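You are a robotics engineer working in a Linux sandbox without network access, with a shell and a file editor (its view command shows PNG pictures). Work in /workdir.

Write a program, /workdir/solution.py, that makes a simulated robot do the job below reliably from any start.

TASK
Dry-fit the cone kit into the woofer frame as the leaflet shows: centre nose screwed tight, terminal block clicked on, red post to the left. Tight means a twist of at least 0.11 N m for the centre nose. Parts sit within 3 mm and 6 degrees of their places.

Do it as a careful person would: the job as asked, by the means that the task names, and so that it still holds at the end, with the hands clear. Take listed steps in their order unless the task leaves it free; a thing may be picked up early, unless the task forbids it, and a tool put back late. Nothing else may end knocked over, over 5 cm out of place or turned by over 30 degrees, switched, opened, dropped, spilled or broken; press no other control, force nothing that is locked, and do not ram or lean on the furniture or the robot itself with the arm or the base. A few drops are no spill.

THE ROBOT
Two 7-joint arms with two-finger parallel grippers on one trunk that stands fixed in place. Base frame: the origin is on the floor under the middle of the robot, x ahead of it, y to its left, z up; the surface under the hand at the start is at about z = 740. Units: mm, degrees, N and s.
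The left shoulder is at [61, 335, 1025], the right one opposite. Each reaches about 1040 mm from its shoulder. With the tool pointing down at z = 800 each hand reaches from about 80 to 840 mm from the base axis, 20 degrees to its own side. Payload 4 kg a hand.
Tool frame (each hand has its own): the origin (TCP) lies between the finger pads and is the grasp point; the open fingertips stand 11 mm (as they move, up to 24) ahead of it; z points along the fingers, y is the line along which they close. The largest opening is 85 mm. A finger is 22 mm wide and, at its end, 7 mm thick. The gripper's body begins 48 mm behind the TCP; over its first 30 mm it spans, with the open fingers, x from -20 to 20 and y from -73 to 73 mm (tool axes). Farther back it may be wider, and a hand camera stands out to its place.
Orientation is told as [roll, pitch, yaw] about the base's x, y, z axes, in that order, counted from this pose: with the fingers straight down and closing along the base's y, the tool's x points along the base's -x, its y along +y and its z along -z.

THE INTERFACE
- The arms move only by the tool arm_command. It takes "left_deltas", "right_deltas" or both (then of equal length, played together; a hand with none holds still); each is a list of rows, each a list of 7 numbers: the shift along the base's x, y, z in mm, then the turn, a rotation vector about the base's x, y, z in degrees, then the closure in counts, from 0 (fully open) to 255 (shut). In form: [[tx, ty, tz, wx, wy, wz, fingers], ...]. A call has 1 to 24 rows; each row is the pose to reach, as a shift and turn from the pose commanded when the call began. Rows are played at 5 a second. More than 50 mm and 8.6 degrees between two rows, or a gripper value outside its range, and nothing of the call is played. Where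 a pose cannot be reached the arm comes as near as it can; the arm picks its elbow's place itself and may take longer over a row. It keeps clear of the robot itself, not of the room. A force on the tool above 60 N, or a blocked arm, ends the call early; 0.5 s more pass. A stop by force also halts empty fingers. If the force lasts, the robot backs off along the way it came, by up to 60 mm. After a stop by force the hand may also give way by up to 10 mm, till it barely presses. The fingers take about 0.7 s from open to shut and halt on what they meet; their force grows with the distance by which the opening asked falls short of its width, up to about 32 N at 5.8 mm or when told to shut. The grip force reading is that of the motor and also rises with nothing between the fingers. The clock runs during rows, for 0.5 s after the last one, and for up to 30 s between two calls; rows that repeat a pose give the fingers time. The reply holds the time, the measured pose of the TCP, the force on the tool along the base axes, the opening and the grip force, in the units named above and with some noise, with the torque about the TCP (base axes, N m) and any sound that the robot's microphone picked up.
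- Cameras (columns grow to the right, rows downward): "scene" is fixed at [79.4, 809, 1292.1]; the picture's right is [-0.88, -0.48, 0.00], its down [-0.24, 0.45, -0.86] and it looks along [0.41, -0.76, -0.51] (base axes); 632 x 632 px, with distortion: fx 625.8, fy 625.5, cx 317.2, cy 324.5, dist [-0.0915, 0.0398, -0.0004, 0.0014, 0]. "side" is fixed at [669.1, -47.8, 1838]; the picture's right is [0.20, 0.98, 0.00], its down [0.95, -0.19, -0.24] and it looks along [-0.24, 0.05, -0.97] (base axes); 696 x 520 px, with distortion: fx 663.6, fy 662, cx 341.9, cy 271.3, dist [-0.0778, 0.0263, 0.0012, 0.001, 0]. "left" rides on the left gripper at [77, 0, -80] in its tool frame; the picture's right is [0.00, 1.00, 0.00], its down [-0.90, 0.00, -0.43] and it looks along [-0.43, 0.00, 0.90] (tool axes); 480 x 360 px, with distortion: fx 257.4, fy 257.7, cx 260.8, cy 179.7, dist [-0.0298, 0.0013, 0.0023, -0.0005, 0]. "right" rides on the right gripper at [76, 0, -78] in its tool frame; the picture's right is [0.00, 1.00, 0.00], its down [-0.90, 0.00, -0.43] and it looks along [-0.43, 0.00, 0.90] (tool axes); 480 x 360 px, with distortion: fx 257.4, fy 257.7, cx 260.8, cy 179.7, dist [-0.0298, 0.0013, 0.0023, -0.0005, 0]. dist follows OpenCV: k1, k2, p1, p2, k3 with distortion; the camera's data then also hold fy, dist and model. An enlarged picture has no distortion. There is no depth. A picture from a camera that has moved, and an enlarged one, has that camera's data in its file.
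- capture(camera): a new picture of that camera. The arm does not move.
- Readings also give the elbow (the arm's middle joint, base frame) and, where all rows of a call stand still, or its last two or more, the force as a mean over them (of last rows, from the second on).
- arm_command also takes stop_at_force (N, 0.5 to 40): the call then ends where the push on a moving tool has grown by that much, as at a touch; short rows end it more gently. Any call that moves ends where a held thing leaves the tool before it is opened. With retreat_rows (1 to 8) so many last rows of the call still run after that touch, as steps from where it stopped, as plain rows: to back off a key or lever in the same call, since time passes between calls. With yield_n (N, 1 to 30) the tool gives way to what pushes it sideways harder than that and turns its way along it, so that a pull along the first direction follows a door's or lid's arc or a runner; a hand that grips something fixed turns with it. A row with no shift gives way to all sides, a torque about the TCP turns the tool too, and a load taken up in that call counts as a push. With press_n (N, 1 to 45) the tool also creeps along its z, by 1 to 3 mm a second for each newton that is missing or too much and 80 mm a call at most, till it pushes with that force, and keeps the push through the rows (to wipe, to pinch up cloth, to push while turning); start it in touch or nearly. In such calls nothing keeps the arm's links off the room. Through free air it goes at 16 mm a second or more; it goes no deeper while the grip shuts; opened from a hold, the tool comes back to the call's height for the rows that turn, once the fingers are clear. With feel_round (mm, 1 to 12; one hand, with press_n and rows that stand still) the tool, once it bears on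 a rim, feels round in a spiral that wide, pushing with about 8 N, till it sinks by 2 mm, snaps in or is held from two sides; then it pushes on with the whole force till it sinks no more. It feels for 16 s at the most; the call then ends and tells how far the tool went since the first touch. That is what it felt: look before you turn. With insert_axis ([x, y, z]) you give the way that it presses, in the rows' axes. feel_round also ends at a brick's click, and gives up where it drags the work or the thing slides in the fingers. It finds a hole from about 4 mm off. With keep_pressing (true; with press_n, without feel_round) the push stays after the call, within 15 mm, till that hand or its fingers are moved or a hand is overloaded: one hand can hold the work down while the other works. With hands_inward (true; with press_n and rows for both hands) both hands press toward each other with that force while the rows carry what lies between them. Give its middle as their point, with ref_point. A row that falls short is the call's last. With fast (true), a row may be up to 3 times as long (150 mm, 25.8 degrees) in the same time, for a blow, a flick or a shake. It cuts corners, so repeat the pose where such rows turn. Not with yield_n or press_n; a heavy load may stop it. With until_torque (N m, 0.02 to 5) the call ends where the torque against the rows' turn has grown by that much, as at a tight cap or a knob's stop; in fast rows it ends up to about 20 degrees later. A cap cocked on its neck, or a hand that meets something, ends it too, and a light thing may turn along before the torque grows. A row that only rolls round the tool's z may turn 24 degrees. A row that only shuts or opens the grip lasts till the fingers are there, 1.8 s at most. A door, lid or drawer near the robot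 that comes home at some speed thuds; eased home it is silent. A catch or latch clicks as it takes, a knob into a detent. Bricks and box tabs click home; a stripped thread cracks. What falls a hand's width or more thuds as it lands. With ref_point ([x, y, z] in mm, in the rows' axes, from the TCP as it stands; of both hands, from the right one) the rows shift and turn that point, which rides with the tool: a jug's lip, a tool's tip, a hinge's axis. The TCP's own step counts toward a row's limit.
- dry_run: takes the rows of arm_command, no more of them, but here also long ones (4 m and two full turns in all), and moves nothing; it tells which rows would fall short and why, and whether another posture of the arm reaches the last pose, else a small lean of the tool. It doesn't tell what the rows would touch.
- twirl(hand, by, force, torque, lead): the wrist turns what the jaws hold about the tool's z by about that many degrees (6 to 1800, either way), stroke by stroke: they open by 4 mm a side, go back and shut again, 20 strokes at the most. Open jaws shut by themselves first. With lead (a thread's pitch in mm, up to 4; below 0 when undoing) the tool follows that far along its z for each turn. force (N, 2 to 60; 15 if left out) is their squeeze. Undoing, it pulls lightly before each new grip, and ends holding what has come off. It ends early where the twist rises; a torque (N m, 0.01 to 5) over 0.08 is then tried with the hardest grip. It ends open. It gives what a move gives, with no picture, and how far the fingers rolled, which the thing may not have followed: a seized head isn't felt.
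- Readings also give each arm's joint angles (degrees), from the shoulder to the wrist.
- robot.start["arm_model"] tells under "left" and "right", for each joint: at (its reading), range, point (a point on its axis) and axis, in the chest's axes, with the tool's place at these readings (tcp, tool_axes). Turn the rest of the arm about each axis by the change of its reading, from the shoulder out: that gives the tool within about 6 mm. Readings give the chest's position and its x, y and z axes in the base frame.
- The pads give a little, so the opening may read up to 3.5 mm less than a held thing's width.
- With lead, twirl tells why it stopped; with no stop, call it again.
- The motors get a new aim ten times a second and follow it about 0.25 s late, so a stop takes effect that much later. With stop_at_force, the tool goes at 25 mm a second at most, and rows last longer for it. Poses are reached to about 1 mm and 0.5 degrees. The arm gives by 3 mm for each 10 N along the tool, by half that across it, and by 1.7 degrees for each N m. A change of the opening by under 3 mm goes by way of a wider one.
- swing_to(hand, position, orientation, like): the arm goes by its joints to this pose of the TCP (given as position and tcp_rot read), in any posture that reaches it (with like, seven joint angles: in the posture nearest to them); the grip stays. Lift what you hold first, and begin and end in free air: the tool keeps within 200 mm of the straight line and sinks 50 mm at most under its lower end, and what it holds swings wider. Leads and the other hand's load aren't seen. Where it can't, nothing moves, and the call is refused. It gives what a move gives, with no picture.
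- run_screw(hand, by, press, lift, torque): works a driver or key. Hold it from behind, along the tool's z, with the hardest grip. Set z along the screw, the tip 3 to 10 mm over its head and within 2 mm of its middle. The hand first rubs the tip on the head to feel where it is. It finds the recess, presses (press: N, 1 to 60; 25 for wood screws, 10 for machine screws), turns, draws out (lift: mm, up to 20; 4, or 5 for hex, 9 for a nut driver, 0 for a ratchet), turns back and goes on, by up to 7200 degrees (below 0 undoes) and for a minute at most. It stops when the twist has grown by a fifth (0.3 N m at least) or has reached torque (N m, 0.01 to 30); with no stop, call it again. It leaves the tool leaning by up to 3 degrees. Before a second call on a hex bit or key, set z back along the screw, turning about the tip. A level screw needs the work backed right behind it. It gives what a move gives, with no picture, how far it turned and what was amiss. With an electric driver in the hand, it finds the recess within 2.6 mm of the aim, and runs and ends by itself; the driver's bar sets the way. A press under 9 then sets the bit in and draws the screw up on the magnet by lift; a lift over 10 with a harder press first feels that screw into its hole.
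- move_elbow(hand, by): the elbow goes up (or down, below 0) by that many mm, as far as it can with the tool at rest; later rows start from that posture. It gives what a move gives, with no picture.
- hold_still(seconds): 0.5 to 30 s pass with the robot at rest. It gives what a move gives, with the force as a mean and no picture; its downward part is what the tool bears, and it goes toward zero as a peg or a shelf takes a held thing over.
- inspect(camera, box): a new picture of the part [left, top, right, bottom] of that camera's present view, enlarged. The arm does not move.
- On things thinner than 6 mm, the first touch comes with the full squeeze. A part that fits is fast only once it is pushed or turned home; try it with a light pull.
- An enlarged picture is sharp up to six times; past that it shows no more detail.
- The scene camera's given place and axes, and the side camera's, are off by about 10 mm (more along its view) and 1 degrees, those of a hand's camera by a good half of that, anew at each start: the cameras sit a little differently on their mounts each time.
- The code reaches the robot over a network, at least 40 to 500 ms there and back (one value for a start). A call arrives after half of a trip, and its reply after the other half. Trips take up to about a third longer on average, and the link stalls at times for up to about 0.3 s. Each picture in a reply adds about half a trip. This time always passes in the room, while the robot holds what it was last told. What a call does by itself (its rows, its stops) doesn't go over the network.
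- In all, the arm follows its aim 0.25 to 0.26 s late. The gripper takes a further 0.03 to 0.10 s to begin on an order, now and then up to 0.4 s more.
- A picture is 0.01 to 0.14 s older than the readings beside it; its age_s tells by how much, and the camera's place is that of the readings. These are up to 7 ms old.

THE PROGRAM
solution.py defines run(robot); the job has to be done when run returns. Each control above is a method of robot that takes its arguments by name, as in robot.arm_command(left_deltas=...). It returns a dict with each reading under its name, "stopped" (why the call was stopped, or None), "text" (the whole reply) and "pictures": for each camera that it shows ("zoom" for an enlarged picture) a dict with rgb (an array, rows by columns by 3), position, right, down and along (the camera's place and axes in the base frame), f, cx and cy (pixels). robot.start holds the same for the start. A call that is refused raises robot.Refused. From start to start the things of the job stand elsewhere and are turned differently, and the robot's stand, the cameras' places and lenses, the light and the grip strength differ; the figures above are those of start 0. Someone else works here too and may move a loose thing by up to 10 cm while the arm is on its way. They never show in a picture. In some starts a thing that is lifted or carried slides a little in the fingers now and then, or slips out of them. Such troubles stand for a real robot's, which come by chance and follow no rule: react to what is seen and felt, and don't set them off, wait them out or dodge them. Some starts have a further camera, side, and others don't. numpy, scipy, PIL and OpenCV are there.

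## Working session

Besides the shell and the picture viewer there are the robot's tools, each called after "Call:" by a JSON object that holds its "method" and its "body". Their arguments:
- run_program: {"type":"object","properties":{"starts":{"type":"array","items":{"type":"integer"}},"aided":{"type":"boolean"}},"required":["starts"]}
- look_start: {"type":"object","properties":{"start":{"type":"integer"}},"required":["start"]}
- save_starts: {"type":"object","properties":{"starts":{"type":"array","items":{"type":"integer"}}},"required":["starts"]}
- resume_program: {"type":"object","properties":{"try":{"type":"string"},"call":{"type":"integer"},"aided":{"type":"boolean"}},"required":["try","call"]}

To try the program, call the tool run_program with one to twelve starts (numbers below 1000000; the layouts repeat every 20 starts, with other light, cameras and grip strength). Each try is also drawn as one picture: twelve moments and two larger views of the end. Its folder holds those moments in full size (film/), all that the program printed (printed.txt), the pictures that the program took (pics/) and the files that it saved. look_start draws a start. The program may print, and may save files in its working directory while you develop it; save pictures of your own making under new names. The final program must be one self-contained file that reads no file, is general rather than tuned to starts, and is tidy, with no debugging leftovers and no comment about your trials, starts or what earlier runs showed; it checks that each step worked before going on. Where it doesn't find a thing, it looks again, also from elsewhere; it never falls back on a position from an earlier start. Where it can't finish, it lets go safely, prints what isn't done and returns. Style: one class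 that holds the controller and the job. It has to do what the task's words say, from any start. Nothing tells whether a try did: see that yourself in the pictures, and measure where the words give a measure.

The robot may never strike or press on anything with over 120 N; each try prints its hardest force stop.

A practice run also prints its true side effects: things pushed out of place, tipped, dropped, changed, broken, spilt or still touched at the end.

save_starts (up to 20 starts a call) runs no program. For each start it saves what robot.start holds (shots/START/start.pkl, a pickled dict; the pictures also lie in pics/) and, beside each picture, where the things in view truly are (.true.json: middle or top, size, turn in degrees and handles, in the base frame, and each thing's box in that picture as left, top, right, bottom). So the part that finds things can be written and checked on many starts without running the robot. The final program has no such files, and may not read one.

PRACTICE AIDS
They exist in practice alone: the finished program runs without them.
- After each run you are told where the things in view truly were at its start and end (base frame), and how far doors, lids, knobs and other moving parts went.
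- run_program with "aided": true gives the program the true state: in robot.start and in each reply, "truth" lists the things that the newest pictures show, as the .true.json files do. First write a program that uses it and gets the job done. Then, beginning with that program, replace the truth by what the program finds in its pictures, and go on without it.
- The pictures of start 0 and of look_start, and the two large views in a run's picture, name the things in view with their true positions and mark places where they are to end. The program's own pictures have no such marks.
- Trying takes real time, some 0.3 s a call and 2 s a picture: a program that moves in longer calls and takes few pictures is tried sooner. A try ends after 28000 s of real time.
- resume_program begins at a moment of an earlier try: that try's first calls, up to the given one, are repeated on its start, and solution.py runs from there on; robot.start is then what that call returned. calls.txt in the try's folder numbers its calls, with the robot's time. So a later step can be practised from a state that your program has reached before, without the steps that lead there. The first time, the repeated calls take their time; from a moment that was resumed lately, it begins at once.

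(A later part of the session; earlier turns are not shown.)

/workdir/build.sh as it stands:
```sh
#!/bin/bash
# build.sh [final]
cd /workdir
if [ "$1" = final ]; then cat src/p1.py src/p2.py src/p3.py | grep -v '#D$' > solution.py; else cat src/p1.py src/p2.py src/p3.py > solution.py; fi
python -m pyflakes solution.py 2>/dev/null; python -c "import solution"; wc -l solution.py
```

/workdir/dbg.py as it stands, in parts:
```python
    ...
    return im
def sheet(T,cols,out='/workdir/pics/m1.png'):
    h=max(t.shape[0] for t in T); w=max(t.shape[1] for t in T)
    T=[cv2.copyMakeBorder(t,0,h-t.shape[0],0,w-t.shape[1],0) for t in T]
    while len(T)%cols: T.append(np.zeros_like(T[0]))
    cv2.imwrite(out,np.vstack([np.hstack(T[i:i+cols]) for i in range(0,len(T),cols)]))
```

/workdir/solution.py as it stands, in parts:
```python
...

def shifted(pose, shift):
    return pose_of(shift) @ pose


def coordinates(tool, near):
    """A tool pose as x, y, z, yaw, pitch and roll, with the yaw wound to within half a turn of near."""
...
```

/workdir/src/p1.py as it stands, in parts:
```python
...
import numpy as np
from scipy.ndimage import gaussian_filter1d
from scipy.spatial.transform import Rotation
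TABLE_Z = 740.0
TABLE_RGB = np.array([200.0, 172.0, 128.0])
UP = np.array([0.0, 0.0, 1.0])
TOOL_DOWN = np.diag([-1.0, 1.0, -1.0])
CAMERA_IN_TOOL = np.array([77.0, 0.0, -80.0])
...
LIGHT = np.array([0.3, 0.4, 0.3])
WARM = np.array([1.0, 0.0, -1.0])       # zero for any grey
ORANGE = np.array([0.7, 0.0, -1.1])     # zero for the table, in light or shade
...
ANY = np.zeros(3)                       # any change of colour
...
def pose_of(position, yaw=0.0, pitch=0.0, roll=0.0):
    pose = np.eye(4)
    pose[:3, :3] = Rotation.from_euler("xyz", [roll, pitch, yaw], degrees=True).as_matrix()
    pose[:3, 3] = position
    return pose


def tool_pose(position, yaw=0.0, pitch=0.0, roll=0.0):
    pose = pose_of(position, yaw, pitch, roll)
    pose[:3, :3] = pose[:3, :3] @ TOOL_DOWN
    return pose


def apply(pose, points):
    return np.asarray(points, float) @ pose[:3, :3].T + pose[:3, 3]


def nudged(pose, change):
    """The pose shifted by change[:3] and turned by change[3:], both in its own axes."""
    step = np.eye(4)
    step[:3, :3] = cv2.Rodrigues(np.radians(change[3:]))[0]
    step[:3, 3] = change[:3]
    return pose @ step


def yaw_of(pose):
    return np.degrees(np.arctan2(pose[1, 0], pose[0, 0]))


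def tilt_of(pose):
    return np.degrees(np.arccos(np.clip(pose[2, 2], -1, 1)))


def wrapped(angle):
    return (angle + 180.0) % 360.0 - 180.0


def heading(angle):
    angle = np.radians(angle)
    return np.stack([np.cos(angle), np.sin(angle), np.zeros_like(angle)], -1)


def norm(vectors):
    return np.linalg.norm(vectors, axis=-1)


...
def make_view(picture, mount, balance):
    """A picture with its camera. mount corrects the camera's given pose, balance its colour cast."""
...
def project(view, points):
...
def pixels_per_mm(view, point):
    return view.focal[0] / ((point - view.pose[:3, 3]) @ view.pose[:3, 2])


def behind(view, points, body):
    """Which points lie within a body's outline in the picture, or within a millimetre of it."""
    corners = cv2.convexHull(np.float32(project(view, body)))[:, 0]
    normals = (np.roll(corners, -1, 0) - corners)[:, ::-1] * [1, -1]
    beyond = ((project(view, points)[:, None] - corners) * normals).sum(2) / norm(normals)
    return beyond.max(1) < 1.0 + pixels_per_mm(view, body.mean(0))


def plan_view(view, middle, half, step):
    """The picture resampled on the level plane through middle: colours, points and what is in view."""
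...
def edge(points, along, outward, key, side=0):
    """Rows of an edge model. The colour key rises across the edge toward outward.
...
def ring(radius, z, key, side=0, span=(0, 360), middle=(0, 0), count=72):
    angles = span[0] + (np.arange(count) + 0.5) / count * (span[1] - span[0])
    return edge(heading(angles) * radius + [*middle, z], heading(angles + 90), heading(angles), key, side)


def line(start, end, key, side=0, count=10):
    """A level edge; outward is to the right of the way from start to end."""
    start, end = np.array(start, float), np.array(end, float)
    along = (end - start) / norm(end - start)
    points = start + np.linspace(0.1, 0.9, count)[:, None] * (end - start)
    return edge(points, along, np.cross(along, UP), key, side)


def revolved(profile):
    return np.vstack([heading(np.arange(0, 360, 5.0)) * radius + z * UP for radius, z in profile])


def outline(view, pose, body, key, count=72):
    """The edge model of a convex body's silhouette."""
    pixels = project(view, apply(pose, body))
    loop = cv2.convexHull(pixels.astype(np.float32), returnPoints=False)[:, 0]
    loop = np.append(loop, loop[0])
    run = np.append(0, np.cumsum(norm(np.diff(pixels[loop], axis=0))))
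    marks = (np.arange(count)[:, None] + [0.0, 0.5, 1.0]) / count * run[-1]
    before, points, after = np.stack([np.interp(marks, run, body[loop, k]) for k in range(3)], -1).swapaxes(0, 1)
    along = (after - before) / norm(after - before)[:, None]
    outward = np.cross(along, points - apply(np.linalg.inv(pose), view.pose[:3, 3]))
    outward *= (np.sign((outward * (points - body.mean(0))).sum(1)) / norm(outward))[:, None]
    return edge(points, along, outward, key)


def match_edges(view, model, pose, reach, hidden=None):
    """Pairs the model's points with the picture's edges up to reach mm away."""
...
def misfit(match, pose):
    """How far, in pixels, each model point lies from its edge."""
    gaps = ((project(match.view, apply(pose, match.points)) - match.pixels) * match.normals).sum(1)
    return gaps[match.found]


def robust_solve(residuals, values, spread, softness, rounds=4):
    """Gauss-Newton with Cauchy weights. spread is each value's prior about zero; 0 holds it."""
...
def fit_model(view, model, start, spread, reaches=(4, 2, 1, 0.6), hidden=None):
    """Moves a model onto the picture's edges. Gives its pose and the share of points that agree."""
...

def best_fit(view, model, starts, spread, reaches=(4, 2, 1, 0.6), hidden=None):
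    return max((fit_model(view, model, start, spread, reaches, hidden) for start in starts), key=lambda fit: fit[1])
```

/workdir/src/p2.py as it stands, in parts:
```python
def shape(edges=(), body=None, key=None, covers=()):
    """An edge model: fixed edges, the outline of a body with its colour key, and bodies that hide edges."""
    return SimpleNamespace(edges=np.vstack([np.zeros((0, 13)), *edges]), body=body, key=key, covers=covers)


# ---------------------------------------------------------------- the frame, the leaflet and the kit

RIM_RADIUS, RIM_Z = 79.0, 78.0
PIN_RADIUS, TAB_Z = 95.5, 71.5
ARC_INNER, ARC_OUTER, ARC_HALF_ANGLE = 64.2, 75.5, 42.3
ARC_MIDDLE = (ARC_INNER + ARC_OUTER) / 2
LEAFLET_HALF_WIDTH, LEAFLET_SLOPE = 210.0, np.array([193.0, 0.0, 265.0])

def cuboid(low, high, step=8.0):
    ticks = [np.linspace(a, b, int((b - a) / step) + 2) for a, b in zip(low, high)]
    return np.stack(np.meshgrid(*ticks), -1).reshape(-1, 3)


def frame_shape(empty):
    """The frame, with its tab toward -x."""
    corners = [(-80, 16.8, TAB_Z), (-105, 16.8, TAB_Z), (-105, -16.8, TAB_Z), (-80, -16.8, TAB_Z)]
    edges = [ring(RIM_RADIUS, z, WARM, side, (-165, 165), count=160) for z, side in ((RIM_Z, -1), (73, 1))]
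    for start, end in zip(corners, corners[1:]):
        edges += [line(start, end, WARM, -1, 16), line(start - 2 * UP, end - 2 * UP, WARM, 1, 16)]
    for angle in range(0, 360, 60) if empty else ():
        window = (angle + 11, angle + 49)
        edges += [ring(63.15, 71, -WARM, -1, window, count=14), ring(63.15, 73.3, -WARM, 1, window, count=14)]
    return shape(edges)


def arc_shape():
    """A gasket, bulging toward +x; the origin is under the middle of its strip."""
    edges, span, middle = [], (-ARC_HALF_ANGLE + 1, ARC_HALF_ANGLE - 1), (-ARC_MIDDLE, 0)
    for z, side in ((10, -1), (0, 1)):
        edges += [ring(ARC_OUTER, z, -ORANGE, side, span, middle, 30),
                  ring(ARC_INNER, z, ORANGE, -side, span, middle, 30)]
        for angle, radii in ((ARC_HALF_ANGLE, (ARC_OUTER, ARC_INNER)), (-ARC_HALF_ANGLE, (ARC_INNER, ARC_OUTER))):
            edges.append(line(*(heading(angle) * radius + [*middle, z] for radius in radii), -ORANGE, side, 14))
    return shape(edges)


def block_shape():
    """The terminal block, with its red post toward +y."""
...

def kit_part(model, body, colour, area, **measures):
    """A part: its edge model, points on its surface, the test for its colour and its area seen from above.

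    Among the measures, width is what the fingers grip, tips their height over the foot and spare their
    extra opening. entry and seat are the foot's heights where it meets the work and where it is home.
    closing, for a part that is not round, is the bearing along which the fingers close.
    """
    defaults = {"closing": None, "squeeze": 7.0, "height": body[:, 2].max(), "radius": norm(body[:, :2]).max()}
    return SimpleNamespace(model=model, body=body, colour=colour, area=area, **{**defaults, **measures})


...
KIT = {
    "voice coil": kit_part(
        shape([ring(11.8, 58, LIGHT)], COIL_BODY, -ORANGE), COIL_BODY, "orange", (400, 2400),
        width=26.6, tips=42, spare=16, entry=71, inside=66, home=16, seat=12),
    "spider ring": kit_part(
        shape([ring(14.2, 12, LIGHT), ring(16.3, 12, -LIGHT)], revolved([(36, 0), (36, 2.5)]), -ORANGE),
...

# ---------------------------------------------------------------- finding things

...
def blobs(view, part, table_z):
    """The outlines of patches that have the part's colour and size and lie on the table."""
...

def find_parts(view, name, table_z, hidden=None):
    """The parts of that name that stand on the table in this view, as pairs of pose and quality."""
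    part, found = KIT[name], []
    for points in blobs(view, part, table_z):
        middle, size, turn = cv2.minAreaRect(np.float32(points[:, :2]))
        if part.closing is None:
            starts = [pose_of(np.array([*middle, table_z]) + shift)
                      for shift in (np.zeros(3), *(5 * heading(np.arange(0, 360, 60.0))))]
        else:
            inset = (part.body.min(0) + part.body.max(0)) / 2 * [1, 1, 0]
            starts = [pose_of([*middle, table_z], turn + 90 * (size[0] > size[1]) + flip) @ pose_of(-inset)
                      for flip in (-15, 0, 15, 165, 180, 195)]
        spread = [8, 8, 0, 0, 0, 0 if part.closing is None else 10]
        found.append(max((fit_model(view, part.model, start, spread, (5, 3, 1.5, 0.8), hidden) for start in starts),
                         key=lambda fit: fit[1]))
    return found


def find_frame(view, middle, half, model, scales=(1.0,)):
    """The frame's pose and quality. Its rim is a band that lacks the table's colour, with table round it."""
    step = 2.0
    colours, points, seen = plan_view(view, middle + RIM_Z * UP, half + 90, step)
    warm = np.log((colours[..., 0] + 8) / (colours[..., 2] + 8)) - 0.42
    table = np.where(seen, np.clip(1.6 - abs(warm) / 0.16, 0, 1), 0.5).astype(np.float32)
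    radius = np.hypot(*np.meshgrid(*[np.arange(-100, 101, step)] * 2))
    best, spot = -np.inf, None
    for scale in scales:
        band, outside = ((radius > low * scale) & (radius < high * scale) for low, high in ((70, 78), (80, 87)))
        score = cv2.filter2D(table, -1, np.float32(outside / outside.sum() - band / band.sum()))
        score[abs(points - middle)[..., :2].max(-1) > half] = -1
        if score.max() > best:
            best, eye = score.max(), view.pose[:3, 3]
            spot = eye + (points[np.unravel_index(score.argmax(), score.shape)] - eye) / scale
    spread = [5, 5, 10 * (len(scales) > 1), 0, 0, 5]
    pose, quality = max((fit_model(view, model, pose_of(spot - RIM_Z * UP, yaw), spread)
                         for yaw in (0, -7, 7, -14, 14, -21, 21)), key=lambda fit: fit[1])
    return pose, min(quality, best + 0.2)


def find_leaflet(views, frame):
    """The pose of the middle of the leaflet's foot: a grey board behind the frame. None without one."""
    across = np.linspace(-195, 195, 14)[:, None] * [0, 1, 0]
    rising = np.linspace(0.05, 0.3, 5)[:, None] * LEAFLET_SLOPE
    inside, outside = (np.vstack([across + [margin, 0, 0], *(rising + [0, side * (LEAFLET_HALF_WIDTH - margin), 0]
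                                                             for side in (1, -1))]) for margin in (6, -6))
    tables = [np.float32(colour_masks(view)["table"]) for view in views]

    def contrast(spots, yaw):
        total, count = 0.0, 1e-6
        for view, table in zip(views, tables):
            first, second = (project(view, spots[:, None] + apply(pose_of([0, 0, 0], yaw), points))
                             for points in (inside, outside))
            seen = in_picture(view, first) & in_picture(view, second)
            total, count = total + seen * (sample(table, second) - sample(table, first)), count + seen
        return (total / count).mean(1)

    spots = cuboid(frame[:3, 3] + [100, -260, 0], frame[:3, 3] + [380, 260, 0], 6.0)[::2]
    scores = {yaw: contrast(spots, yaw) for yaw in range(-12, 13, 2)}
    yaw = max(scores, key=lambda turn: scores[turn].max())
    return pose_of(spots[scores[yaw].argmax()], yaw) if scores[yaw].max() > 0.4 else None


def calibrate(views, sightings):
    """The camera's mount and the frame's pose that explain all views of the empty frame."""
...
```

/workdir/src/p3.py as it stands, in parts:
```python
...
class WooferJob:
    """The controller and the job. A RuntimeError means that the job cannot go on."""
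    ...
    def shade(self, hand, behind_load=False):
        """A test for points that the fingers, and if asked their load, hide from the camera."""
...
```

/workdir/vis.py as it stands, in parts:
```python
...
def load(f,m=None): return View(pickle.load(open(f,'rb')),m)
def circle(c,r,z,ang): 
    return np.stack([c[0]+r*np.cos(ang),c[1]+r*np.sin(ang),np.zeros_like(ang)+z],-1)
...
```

View /workdir/runs/016_start9/film.png

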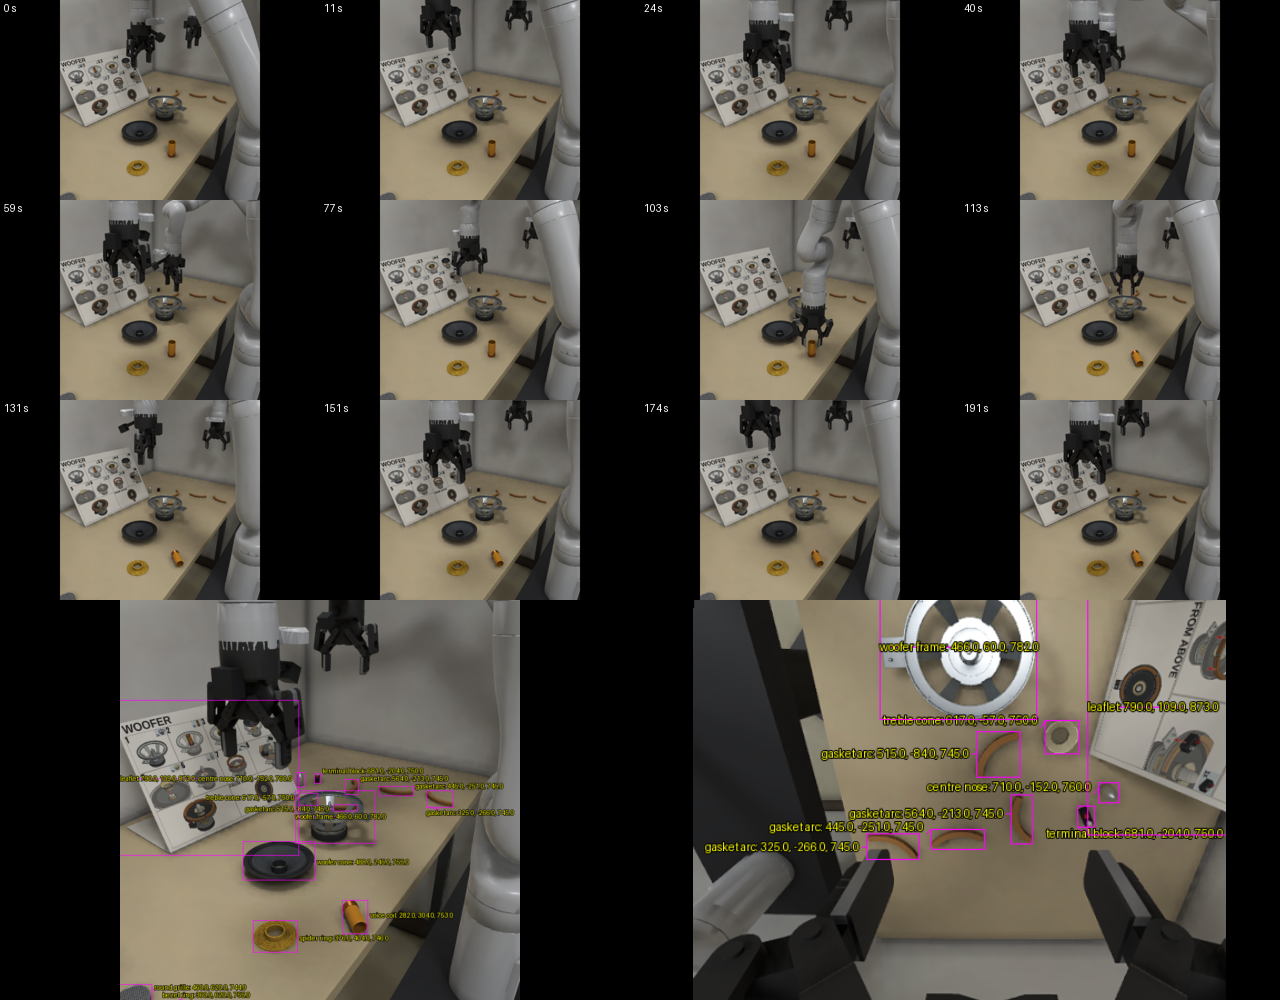

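```bash
cd /workdir && sed -n '6,16p' runs/016_start6/printed.txt | cut -c1-300; echo; sed -n '6,18p' runs/016_start10/printed.txt | cut -c1-400; echo; sed -n '38,52p' runs/016_start9/calls.txt | tr '\n' ';'; echo;  sed -n '38,60p' runs/016_start10/calls.txt | tr '\n' ';'; echo; sed -n '38,58p' runs/016_start6/calls.txt | tr '\n' ';'; echo; grep -h "   hand" runs/016_start*/printed.txt | awk '{print}' | python3 -c "
import sys,re
for l in sys.stdin:
    v=[list(map(float,m.split())) for m in re.findall(r'\[(.*?)\]',l)]
    q=re.findall(r'q(\S+)',l)
    if max(map(abs,v[0][:2]))>1.9 or float(q[0])<0.5 or abs(v[1][2])>2.6: print(l.rstrip())
"; ls runs/016_start9/film
```

```text
voice coil left t 79.5 yaw 120 room 56 look q0.76 [ 0.2 -1.8] #18
   hand 26.2 q0.64 [ 0.  -0.5  0. ] free q0.88 [-1.8 -0.6  1.5  0.1 -0.5  0. ] #19
   hand 26.2 q0.69 [ 0.2 -0.4  0. ] free q0.88 [-1.4 -0.6  1.2  0.2 -0.6  0. ] #20
   frame q0.76 [ 0.1 -0.6] 0.2 yaw 120 #21
   probe [0. 0.] [0.5, 0.2, 0.2, 62.7] 26.2 
   pushed
   lower [-0.4, 0.2, 0.1, 28.8] 20.5 
   level q0.53 [-1.5  0.2] 0.0   check q0.56 [-1.1 -0.8  7.1] tilt 1.9 yaw 0.0 frame q0.85 [0.1 0.5] 0.1 #22
   => False 107.6 [('voice ', 429, 9, 781, -131, 0)] [-412.  154.]
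   OFF right 118.1 [-3.  -1.  -0.3 -0.1  0.1  0. ]
spider ring right t 118.1 yaw -90 room 99 look q0.84 [-0.6 -1.9] #23

voice coil left t 82.6 yaw 75 room 13 look q0.71 [-0.5  0.1] #18
   hand 26.2 q0.40 [1.3 0.1 0. ] free q0.46 [-0.3 -3.2 -2.1  3.5 -1.4  0. ] #19
   STOP left 90.7 [497.7  69.5 914.7  74.9   0.    0.1] ["left joints allow a turn about the tool's z of: [150.0, -300.0]", 'stopped in row 1 (left hand): the held thing left the tool; the commanded pose is now the measured one']
   => LOST 92.6 [('voice ', 497, 69, 769, 3, 0)] [-457.  143.]
   search voice coil 0 [(array([497.,  70.]), 0.92)]
voice coil left t 98.8 yaw 75 room 13 look q0.72 [-0.4  0.2] #21
   hand 25.1 q0.41 [0.4 0.8 0. ] free q0.47 [-1.  -1.6 -2.7  2.1 -2.8  0. ] #22
   hand 25.1 q0.62 [0.3 0.8 0. ] free q0.86 [-0.9  0.9  0.7 -0.  -0.6  0. ] #23
   frame q0.73 [-0.  0.] 0.2 yaw 75 #24
   probe [0. 0.] [-0.4, -0.3, 0.2, 64.0] 25.1 
   lower [0.9, 0.1, 0.2, 12.3] 25.1 
   level q0.49 [1.  0.1] -0.0   check q0.57 [ 1.2 -1.1  5.6] tilt 1.1 yaw -0.0 frame q0.66 [0.2 0.2] 0.2 #25
   => True 122.6 [('voice ', 481, -40, 781, 4, 0)] [-457.  143.]

38 87.4 s inspect;39 96.6 s arm_command;40 98.2 s arm_command;41 98.6 s inspect;42 100.2 s arm_command;43 102.4 s arm_command;44 104.4 s arm_command;45 104.9 s inspect;46 107.5 s arm_command;47 109.9 s arm_command;48 111.3 s arm_command;49 112.5 s arm_command;50 112.9 s capture;51 115.7 s arm_command;52 116.2 s inspect;
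38 72.4 s inspect;39 81.3 s arm_command;40 82.6 s arm_command;41 82.7 s inspect;42 83.8 s arm_command;43 85.6 s arm_command;44 87.3 s arm_command;45 87.4 s inspect;46 89.9 s arm_command;47 90.7 s arm_command;48 91.8 s arm_command;49 92.6 s arm_command;50 92.7 s capture;51 94.7 s arm_command;52 94.8 s inspect;53 97.5 s arm_command;54 98.8 s arm_command;55 98.9 s inspect;56 99.9 s arm_command;57 101.7 s arm_command;58 103.5 s arm_command;59 103.5 s inspect;60 105.5 s arm_command;
38 69.6 s inspect;39 78.3 s arm_command;40 79.5 s arm_command;41 79.7 s inspect;42 80.7 s arm_command;43 82.5 s arm_command;44 84.2 s arm_command;45 84.3 s inspect;46 86.3 s arm_command;47 88.3 s arm_command;48 89.5 s arm_command;49 89.6 s inspect;50 90.0 s inspect;51 91.7 s arm_command;52 92.8 s arm_command;53 93.8 s arm_command;54 96.4 s arm_command;55 97.2 s arm_command;56 100.0 s arm_command;57 102.2 s arm_command;58 104.0 s arm_command;
   hand 26.2 q0.40 [1.3 0.1 0. ] free q0.46 [-0.3 -3.2 -2.1  3.5 -1.4  0. ] #19
   hand 25.1 q0.41 [0.4 0.8 0. ] free q0.47 [-1.  -1.6 -2.7  2.1 -2.8  0. ] #22
   hand 12.8 q0.96 [ 3.5 -1.2  2.2] free q0.98 [ 3.6 -1.2 -0.1  0.4  0.4  2.2] #43
   hand 13.1 q0.58 [ 1.7  2.1 -0.8] free q0.94 [ 0.5  1.7 -1.6  1.7  0.2  1.6] #39
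00_0s.png
01_11s.png
02_24s.png
03_40s.png
04_59s.png
05_77s.png
06_103s.png
07_113s.png
08_131s.png
09_151s.png
10_174s.png
11_191s.png
```

```bash
cd /workdir && cat > lg.py <<'E'
"""offline access to logged pictures: from lg import *"""
import json,glob,pickle,sys
exec(open('/workdir/src/p1.py').read()); exec(open('/workdir/src/p2.py').read()); exec(open('/workdir/src/p3.py').read())
np.set_printoptions(suppress=True,linewidth=200,precision=2)
def zooms(run): return sorted(glob.glob(f'/workdir/runs/{run}/pics/*_zoom.png'),key=lambda f:int(f.split('/')[-1].split('_')[0]))
def zpic(run,n):
    f=zooms(run)[n]; d=json.load(open(f[:-4]+'.json')); d['rgb']=cv2.imread(f)[...,::-1].copy(); return d
def log(run): return pickle.load(open(f'/workdir/runs/{run}/log.pkl','rb'))
def lview(run,e,n=None): return make_view(zpic(run,e['n'] if n is None else n),e['mount'],e['balance'])
def job(e):
    j=WooferJob.__new__(WooferJob); h=e['hand']; j.hand=h
    j.tool=lambda hand:e['tool']; j.state={h+'_width':e['width']}; j.frame={'left':e['frame'],'right':e['frame']}
    j.load=e['load'] and SimpleNamespace(name=e['load'][0],pose=e['load'][1])
    j.fitted=[SimpleNamespace(name=a,pose=b) for a,b in e['fitted']]
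    return j
def draw(view,model,pose,k=1.3,reach=.6,hidden=None,txt=''):
    im=cv2.resize(np.clip(view.image,0,255).astype(np.uint8)[...,::-1],None,fx=k,fy=k,interpolation=cv2.INTER_CUBIC).copy()
    m=match_edges(view,model,pose,reach,hidden) if model is not None else None
    if m is not None:
        u=project(view,apply(pose,m.points)); g=abs(((u-m.pixels)*m.normals).sum(1))
        for p,ok in zip(u,m.found&(g<max(.8,.35*m.scale))):
            cv2.circle(im,tuple(np.round(((p+.5)*k-.5)*16).astype(int)),14,(0,255,0) if ok else (0,0,255),-1,shift=4)
    cv2.putText(im,txt,(3,14),0,.5,(255,255,0),1)
    return im
def crop(im,view,point,half,k=1.3,out=400):
    c=project(view,point)*k; r=int(half*pixels_per_mm(view,point)*k)
    return cv2.resize(cv2.getRectSubPix(im,(2*r,2*r),tuple(map(float,c))),(out,out),interpolation=cv2.INTER_CUBIC)
def sheet(T,cols,out='/workdir/pics/m1.png'):
    h=max(t.shape[0] for t in T); w=max(t.shape[1] for t in T)
    T=[cv2.copyMakeBorder(t,0,h-t.shape[0],0,w-t.shape[1],0) for t in T]
    while len(T)%cols: T.append(np.zeros_like(T[0]))
    cv2.imwrite(out,np.vstack([np.hstack(T[i:i+cols]) for i in range(0,len(T),cols)]))
E
python - <<'E'
from lg import *
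T=[]
e=log('016_start9')[0]
for n in (20,21,22,23):
    v=lview('016_start9',e,n); T.append(crop(draw(v,None,None,3),v,np.array([282,304,753.]),55,3))
r='016_start8'
for e in [e for e in log(r) if e['tag']=='check'][:2]:
    v=lview(r,e); n,p=e['fitted'][-1]; P=e['frame']@p
    T.append(crop(draw(v,KIT[n].model,P,3),v,apply(P,[0,0,30 if 'coil' in n else 5]),45,3))
r='016_start13'
for e in [e for e in log(r) if e['tag']=='check'][:2]:
    v=lview(r,e); n,p=e['fitted'][-1]; P=e['frame']@p
    T.append(crop(draw(v,None,P,3),v,apply(P,[0,0,30 if 'coil' in n else 5]),45,3))
r='016_start8'
for e in [e for e in log(r) if e['tag']=='hand'][:4]:
    v=lview(r,e); j=job(e); P=e['tool']@j.load.pose;n=j.load.name
    T.append(crop(draw(v,KIT[n].model,P,3,hidden=j.shade(j.hand)),v,apply(P,[0,0,30 if 'coil' in n else 5]),42,3))
sheet(T,4)
E
```

```text
(no output)
```

View /workdir/pics/m1.png

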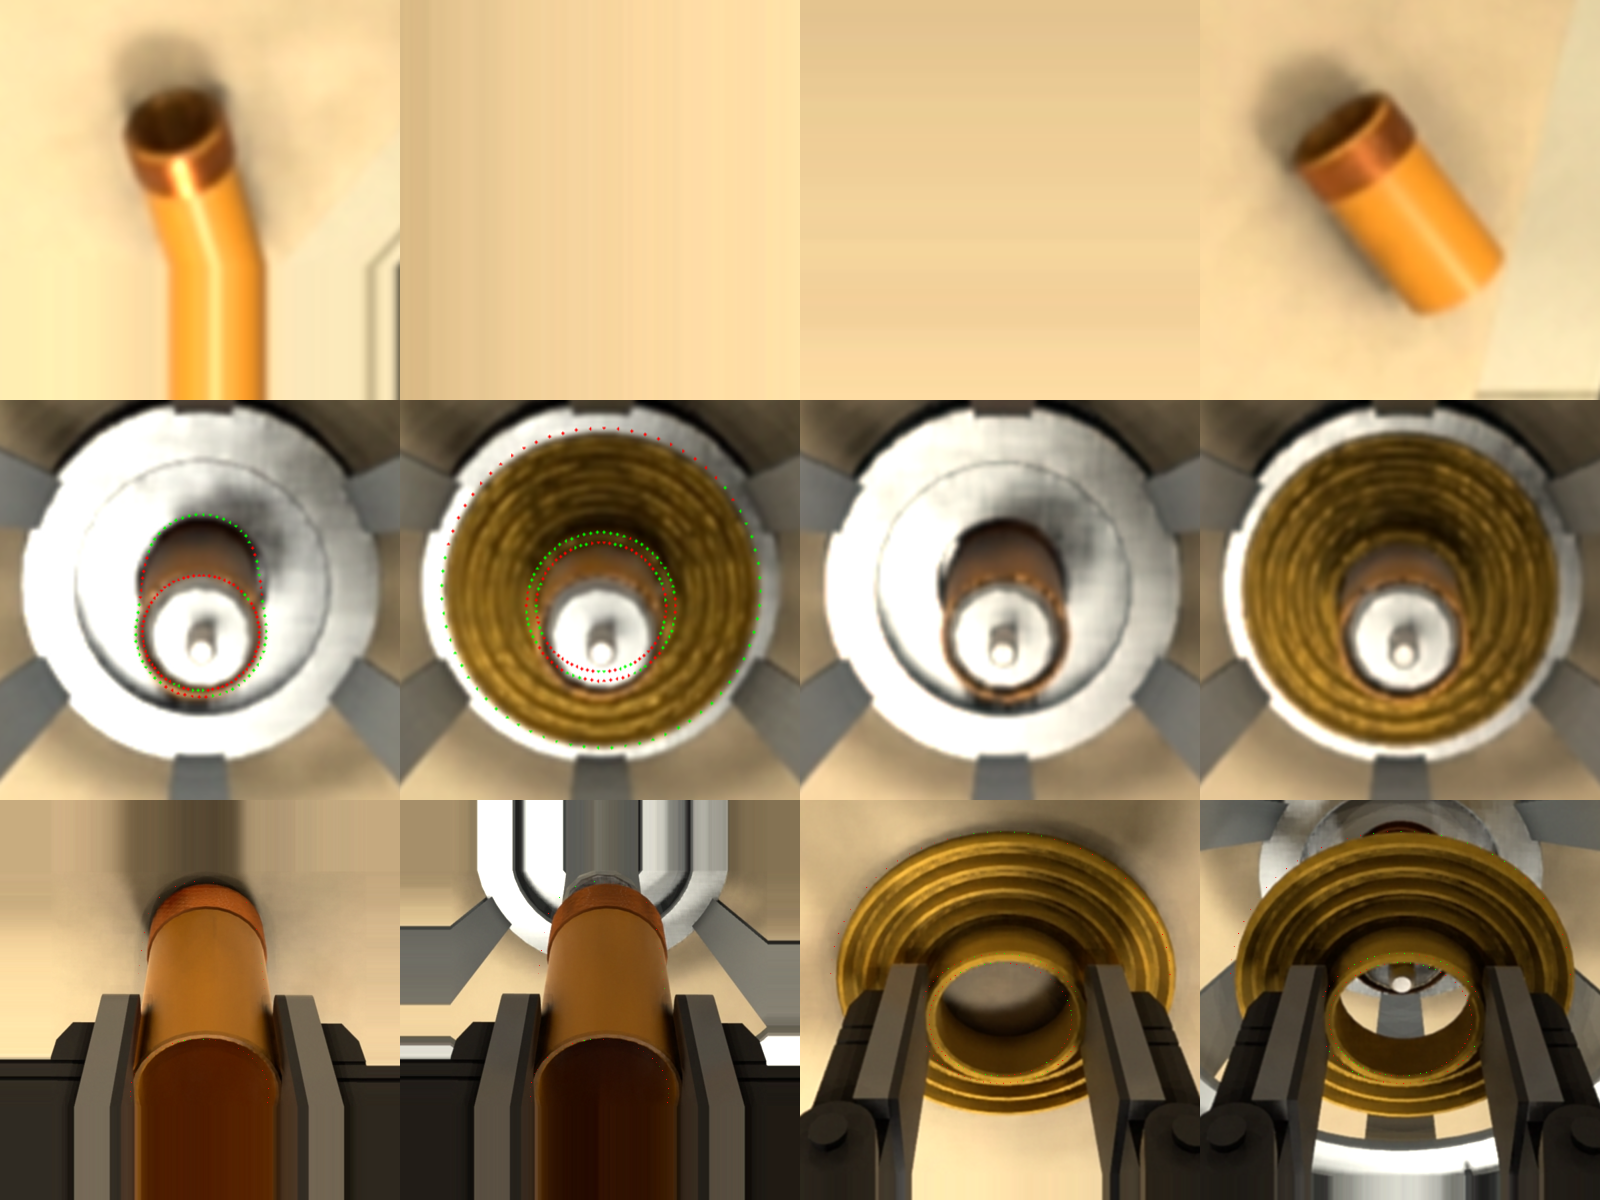

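```bash
cd /workdir && cat > refine.py <<'E'
from lg import *
import sys
def samples(name):
    S=[]
    for s in (4,6,8,10,11,12,13):
        r=f'016_start{s}'; L=log(r)
        for i,e in enumerate(L):
            j=job(e)
            if e['tag']=='look' and i+1<len(L) and L[i+1]['tag']=='hand' and L[i+1]['load'][0]==name:
                P=L[i+1]['tool']@L[i+1]['load'][1]; S.append(('look',lview(r,e),P,j.shade(j.hand)))
                for k in (1,2):
                    if i+k<len(L) and L[i+k]['tag']=='hand':
                        e2=L[i+k]; j2=job(e2); S.append(('hand',lview(r,e2),e2['tool']@L[i+1]['load'][1],j2.shade(j.hand)))
            if e['tag']=='check' and e['fitted'][-1][0]==name and name!='voice coil':
                S.append(('check',lview(r,e),e['frame']@e['fitted'][-1][1],j.shade(j.hand)))
    return S
def arcm(p):
    ri,ro,ha,h=p
    edges, span, middle = [], (-ha + 1, ha - 1), (-ARC_MIDDLE, 0)
    for z, side in ((h, -1), (0, 1)):
        edges += [ring(ro, z, -ORANGE, side, span, middle, 30), ring(ri, z, ORANGE, -side, span, middle, 30)]
        for angle, radii in ((ha, (ro, ri)), (-ha, (ri, ro))):
            edges.append(line(*(heading(angle) * radius + [*middle, z] for radius in radii), -ORANGE, side,14))
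    return shape(edges)
B={'voice coil':(lambda p:shape([ring(p[0],p[1],LIGHT)],revolved([(p[2],0),(p[2],12),(p[3],12.1),(p[3],p[1])]),-ORANGE),[11.8,58,13.9,13.2]),
'spider ring':(lambda p:shape([ring(p[0],p[2],LIGHT),ring(p[1],p[2],-LIGHT)],revolved([(p[3],p[4]),(p[3],p[5])]),-ORANGE),[14.2,16.3,12,36,0,2.5]),
'woofer cone':(lambda p:shape([],revolved([(p[0],p[1]),(p[0],p[1]+1.5)]),LIGHT),[72,25]),
'treble cone':(lambda p:shape([ring(p[0],p[1],-LIGHT),ring(p[2],p[3],LIGHT)]),[26,20,14.1,10]),
'gasket arc':(arcm,[64.2,75.5,42.3,10])}
name=sys.argv[1]; f,p=B[name]; p=np.array(p,float); S=samples(name); sp=[2,2,0,0,0,3*(name=='gasket arc')]
# hidden masks are slow: cache by rounding
S=[[t,v,fit_model(v,f(p),P,sp,hidden=h)[0],h] for t,v,P,h in S]
def score(p,keep=False):
    m=f(p); out={}
    for s in S:
        t,v,P,h=s
        M=match_edges(v,m,P,1.2,h)
        if M is None: continue
        c=robust_solve(lambda c:misfit(M,nudged(P,c)),np.zeros(6),np.array(sp,float),max(.5,.3*M.scale),2)
        g=misfit(M,nudged(P,c))/max(.8,.35*M.scale)
        out.setdefault(t,[]).append((1/(1+g*g)).sum()/len(M.points))
        if keep: s[2]=nudged(P,c)
    return {k:round(float(np.mean(x)),3) for k,x in out.items()}
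tot=lambda d:sum(d.values())
best=score(p); print(name,len(S),p,best,flush=True)
for step in (.5,.5,.25,.125):
    for k in range(len(p)):
        for sg in (1,-1):
            moved=False
            while True:
                q=p.copy(); q[k]+=sg*step; d=score(q)
                if tot(d)>tot(best)+1e-3: p,best,moved=q,d,True
                else: break
            if moved: break
    best=score(p,True)
print('  ->',p,best)
E
export OMP_NUM_THREADS=1; (for n in "voice coil" "spider ring" "woofer cone"; do python refine.py "$n"; done > /tmp/r1.txt 2>&1 &) ; for n in "treble cone" "gasket arc"; do timeout 250 python refine.py "$n"; done; sleep 20; cat /tmp/r1.txt
```

```text
treble cone 28 [26.  20.  14.1 10. ] {'look': 0.874, 'hand': 0.829, 'check': 0.86}
  -> [26.  20.5 14.1 10. ] {'look': 0.938, 'hand': 0.896, 'check': 0.894}
gasket arc 48 [64.2 75.5 42.3 10. ] {'look': 0.878, 'hand': 0.82, 'check': 0.714}
  -> [64.2  75.75 41.92  9.5 ] {'look': 0.901, 'hand': 0.852, 'check': 0.758}
voice coil 23 [11.8 58.  13.9 13.2] {'look': 0.672, 'hand': 0.639}
  -> [11.93 57.   13.9  13.32] {'look': 0.719, 'hand': 0.732}
spider ring 28 [14.2 16.3 12.  36.   0.   2.5] {'look': 0.781, 'hand': 0.648, 'check': 0.587}
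  -> [14.32 16.55 11.5  36.    0.    2.38] {'look': 0.84, 'hand': 0.692, 'check': 0.615}
woofer cone 28 [72. 25.] {'look': 0.872, 'hand': 0.776, 'check': 0.889}
  -> [71.75 25.75] {'look': 0.94, 'hand': 0.837, 'check': 0.891}
```

```bash
cd /workdir && cp -r src src_016 && python - <<'E'
def sub(f,a,b,n=1):
    s=open(f).read()
    assert s.count(a)==1,(f,a,s.count(a))
    open(f,'w').write(s.replace(a,b))
def between(f,a,b,new):
    s=open(f).read(); i=s.index(a); j=s.index(b,i)
    open(f,'w').write(s[:i]+new+s[j:])
P1,P2='src/p1.py','src/p2.py'
sub(P1,'from scipy.ndimage import gaussian_filter1d','from scipy.ndimage import gaussian_filter, gaussian_filter1d')
sub(P1,'''def yaw_of(pose):''','''def shifted(pose, shift):
    return pose_of(shift) @ pose


def yaw_of(pose):''')
sub(P1,'''def outline(view''','''def cuboid(low, high, step=8.0):
    ticks = [np.linspace(a, b, int((b - a) / step) + 1 + (b > a)) for a, b in zip(low, high)]
    return np.stack(np.meshgrid(*ticks), -1).reshape(-1, 3)


def shape(edges=(), body=None, key=None, covers=()):
    """An edge model: fixed edges, the outline of a body with its colour key, and bodies that hide edges."""
    return SimpleNamespace(edges=np.vstack([np.zeros((0, 13)), *edges]), body=body, key=key, covers=covers)


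def placed(model, pose):
    rows = model.edges
    rows = np.column_stack([apply(pose, rows[:, :3]), rows[:, 3:6] @ pose[:3, :3].T, rows[:, 6:9] @ pose[:3, :3].T,
                            rows[:, 9:]])
    return shape([rows], None if model.body is None else apply(pose, model.body), model.key)


def outline(view''')
between(P2,'def shape(','# ------','')
between(P2,'def cuboid(','def frame_shape','')
sub(P2,'64.2, 75.5, 42.3','64.2, 75.7, 42.0')
sub(P2,'for z, side in ((10, -1), (0, 1)):','for z, side in ((9.6, -1), (0, 1)):')
between(P2,'def kit_part(','# ---------------------------------------------------------------- finding','''def kit_part(name, model, body, colour, area, **measures):
    """A part: its edge model, points on its surface, the test for its colour and its area seen from above.

    Among the measures, width is what the fingers grip, tips their height over the foot and spare their
    extra opening. closing, for a part that is not round, is the bearing along which they close.
    entry, inside and seat are the foot's heights where it meets the work, where it has surely gone in and
    where it rests; play is how far off it still goes in. rest is the pose of a part that has fallen over.
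    """
    defaults = {"closing": None, "squeeze": 7.0, "play": 0.8, "rest": None, "fitted_model": model,
                "height": body[:, 2].max(), "radius": norm(body[:, :2]).max()}
    return SimpleNamespace(name=name, model=model, body=body, colour=colour, area=area, **{**defaults, **measures})


def fallen(part, hold, area, edges=()):
    """A round part lying on its side, its top toward +x, with the origin that far from its foot."""
    rest = pose_of([-hold, 0, part.radius], pitch=90)
    return kit_part(part.name, placed(shape(edges, part.body, part.model.key), rest), apply(rest, part.body),
                    part.colour, area, width=part.width, tips=3, spare=16, closing=90, rest=rest)


EMPTY_FRAME, FRAME, ARC_SHAPE = frame_shape(True), frame_shape(False), arc_shape()
FRAME_BODY = np.vstack([revolved([(RIM_RADIUS, RIM_Z), (RIM_RADIUS, 70), (60, 50), (45, 30), (45, 10), (5, 84)]),
                        cuboid((-105, -17, 70), (-79, 17, 78))])
COIL_BODY = revolved([(13.9, 0), (13.9, 12), (13.3, 35), (13.3, 57.3)])
NOSE_BODY = revolved([(11.3, 0), (11.3, 23), (10.6, 28), (8.6, 33), (5.2, 38), (1.4, 41)])

COIL = kit_part(
    "voice coil", shape([ring(11.9, 57.3, LIGHT)], COIL_BODY, -ORANGE), COIL_BODY, "orange", (400, 2400),
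    fitted_model=shape([ring(11.3, 57.3, WARM), ring(13.3, 57.3, -WARM, -1)]),
    width=26.6, tips=34, spare=16, entry=71, inside=66, seat=12)
SPIDER = kit_part(
    "spider ring", shape([ring(14.3, 11.6, LIGHT), ring(16.5, 11.6, -LIGHT)], revolved([(36, 0), (36, 2.4)]), -ORANGE),
    revolved([(36, 0), (36, 2.4), (16.5, 11.6)]), "yellow", (1800, 5500),
    width=32.6, tips=5, spare=14, entry=70, inside=66, seat=36)
WOOFER = kit_part(
    "woofer cone", shape([], revolved([(71.8, 25.6), (71.8, 27.1)]), LIGHT),
    revolved([(16.3, 0), (72, 25), (72, 26.5), (58, 30)]), "black", (9000, 21000),
    width=32.8, tips=10.5, spare=7, entry=70, inside=66, seat=48)
TREBLE = kit_part(
    "treble cone", shape([ring(26.0, 20.4, -LIGHT), ring(14.1, 10, LIGHT)]),
    revolved([(15.3, 0), (15.3, 10), (26, 20.4)]), "cream", (900, 4200),
    width=51, tips=9, spare=16, squeeze=6, entry=70, inside=67, seat=64)
NOSE = kit_part(
    "centre nose", shape([], NOSE_BODY, ANY), NOSE_BODY, "grey", (90, 1100),
    width=22.4, tips=15, spare=16, entry=84, inside=81, seat=78.2)
ARC = kit_part(
    "gasket arc", ARC_SHAPE, ARC_SHAPE.edges[:, :3], "orange", (800, 2400),
    width=13, tips=4.8, spare=14, closing=0, entry=78, inside=76.3, seat=75, play=1.6)
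BLOCK = kit_part(
    "terminal block", block_shape(), cuboid((-8, -16, 0), (8, 16, 20.3)), "red and black", (300, 1300),
    width=31.9, tips=4.5, spare=14, closing=90, entry=78, inside=80, seat=75.5)
NOSE_TIGHT_Z, BLOCK_HOME_Z = 72.0, 71.3

STEPS = [COIL, SPIDER, WOOFER, TREBLE, NOSE, ARC, ARC, ARC, ARC, BLOCK]
WINDING = heading(np.linspace(125, 235, 24)) * 13.6 + 12 * UP
FALLEN = [fallen(COIL, 29, (900, 2600), [edge(WINDING, np.cross(UP, WINDING) / 13.6, UP, LIGHT)]),
          fallen(NOSE, 15.5, (90, 1300))]
KIT = {part.name: part for part in STEPS}


''')
between(P2,'def find_parts(','def find_frame(','''def find_parts(view, part, table_z):
    """The parts of that kind that rest on the table in this view, as pairs of pose and quality."""
    for points in blobs(view, part, table_z):
        middle, size, turn = cv2.minAreaRect(np.float32(points[:, :2]))
        if part.closing is None:
            starts = round_about(pose_of([*middle, table_z]), 5)
        else:
            inset = (part.body.min(0) + part.body.max(0)) / 2 * [1, 1, 0]
            turn += 90 * ((size[0] > size[1]) == (part.rest is None))
            flips = (-15, 0, 15, 165, 180, 195) if part.rest is None else range(0, 360, 20)
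            starts = [pose_of([*middle, table_z], turn + flip) @ pose_of(-inset) for flip in flips]
        yield best_fit(view, part.model, starts, [8, 8, 0, 0, 0, 0 if part.closing is None else 10], (5, 3, 1.5, 0.8))


''')
sub(P2,'''    pose, quality = max((fit_model(view, model, pose_of(spot - RIM_Z * UP, yaw), spread)
                         for yaw in (0, -7, 7, -14, 14, -21, 21)), key=lambda fit: fit[1])
''','''    pose, quality = best_fit(view, model, [pose_of(spot - RIM_Z * UP, yaw) for yaw in yaws], spread)
''')
sub(P2,'def find_frame(view, middle, half, model, scales=(1.0,)):','def find_frame(view, middle, half, model, scales=(1.0,), yaws=range(-21, 22, 7)):')
sub(P2,'6.0)[::2]','6.0)')
sub(P1,'''def best_fit(''','''def round_about(pose, radius):
    return [pose, *(shifted(pose, radius * way) for way in heading(np.arange(0, 360, 60.0)))]


def best_fit(''')
E
cat > src/p3.py <<'E'


# ---------------------------------------------------------------- the hand's shape

SIDE = {"left": 1, "right": -1}
OTHER = {"left": "right", "right": "left"}
WRIST_BEHIND_TCP = 309.5
WRIST_NEAREST, WRIST_FARTHEST = 245.0, 722.0      # from the shoulder
FINGER_HALF_WIDTH = 11.0


def tip_reach(opening):
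    """How far the fingertips stand ahead of the TCP."""
    return np.interp(opening, [0, 9, 18, 35, 52, 70, 85], [24.0, 24.4, 24.2, 23.2, 20.6, 16.2, 11.0])


def hand_boxes(opening):
    """The hand in tool axes, as boxes with rounded edges: low corner, high corner and radius."""
    inner, tip, half = opening / 2, tip_reach(opening), FINGER_HALF_WIDTH
    knuckle = max(inner + 31, 55)
    return [((-half, inner, tip - 40), (half, inner + 8, tip), 0),
            ((-half, -inner - 8, tip - 40), (half, -inner, tip), 0),
            ((-18, -inner - 24, -50), (18, inner + 24, tip - 36), 0),
            ((-20, -knuckle, -90), (20, knuckle, -48), 0),
            ((0, 0, -400), (0, 0, -118), 47),
            ((82, 0, -90), (82, 0, -90), 22),
            ((40, -46, -175), (72, 46, -140), 0),
            ((-62, -20, -135), (-40, 20, -90), 0)]


def clearance(tool, boxes, obstacles):
    """The least distance between boxes that ride on the tool and the obstacles' points."""
    points = apply(np.linalg.inv(tool), obstacles)
    return min(norm(points - np.clip(points, low, high)).min() - radius for low, high, radius in boxes)


def lowest(tool, boxes):
    """The height of the lowest point of boxes that ride on the tool."""
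    return tool[2, 3] + min(np.minimum(tool[2, :3] * low, tool[2, :3] * high).sum() - radius
                            for low, high, radius in boxes)


def leaflet_body():
    """Points on the leaning board and on the two open ends of its stand."""
    sheet = cuboid((0, -LEAFLET_HALF_WIDTH, 0), (LEAFLET_SLOPE[0], LEAFLET_HALF_WIDTH, 0), 9.0)
    sheet[:, 2] = sheet[:, 0] * LEAFLET_SLOPE[2] / LEAFLET_SLOPE[0]
    ends = sheet[abs(sheet[:, 1]) == LEAFLET_HALF_WIDTH]
    return np.vstack([sheet, *(ends * [1, 1, share] for share in np.arange(0, 1, 0.1))])


def coordinates(tool, near):
    """A tool pose as x, y, z, yaw, pitch and roll, with the yaw wound to within half a turn of near."""
    roll, pitch, yaw = Rotation.from_matrix(tool[:3, :3] @ TOOL_DOWN).as_euler("xyz", degrees=True)
    return np.array([*tool[:3, 3], near + wrapped(yaw - near), pitch, roll])


def tool_at(point):
    return tool_pose(point[:3], *point[3:])


def grip_pose(part, yaw, pitch=0.0, roll=0.0):
    """The tool pose, in the part's axes, that grips it at its origin; leaning, the tips keep off the table."""
    tool = tool_pose([0, 0, part.tips], yaw, pitch, roll) @ pose_of([0, 0, -tip_reach(part.width)])
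    fingers = hand_boxes(part.width + part.spare)[:2]
    return shifted(tool, max(0, part.tips - 2 - lowest(tool, fingers)) * UP)


def grips_for(part):
    """Ways to grip a part, in its own axes, each with a cost that is zero for the plain ones."""
    if part.closing is None:
        return [(grip_pose(part, yaw), 0) for yaw in range(0, 360, 15)]
    spots = [(np.eye(4), 0)]
    if part is ARC:
        spots += [(pose_of(ARC_MIDDLE * (heading(angle) - [1, 0, 0]), angle), 6 + abs(angle) / 6)
                  for angle in (-24.0, -12.0, 12.0, 24.0)]
    return [(spot @ grip_pose(part, part.closing + flip, pitch, roll), cost + 16 * bool(pitch) + 17 * bool(roll))
            for spot, cost in spots for flip in (90, -90)
            for pitch, roll in ((0, 0), (-20, 0), (20, 0), (0, -10), (0, 10))]


def thing(part, pose, quality=1.0):
    return SimpleNamespace(part=part, pose=pose, quality=quality)


def body_of(item):
    return apply(item.pose, item.part.body)


# ---------------------------------------------------------------- the robot and its job

NOSE_TORQUE = 0.18


class WooferJob:
    """The controller and the job. A RuntimeError means that the job cannot go on."""

    def __init__(self, robot):
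        start = robot.start
        self.robot, self.state = robot, start
        self.aim = {hand: self.reading(hand) for hand in SIDE}
        self.opening = {hand: 85.0 for hand in SIDE}
        self.mount = {hand: np.zeros(6) for hand in SIDE}
        self.balance = {hand: np.ones(3) for hand in SIDE}
        self.camera_seat = {hand: np.linalg.inv(self.tool(hand)) @ self.view_of(hand, start["pictures"][hand]).given
                            for hand in SIDE}
        self.shoulder = {hand: np.add(start["chest position"], start["arm_model"][hand]["point"][1]) for hand in SIDE}
        self.hand = None            # the hand at work; the other one is parked
        self.load = None            # the part in its fingers, in tool axes
        self.loose = []             # the parts still to be fitted, in the base frame
        self.fitted = []            # the parts in place, in the frame's axes
        self.frame = {}             # the frame's pose as each hand's own readings give it
        self.fixtures = np.zeros((0, 3))
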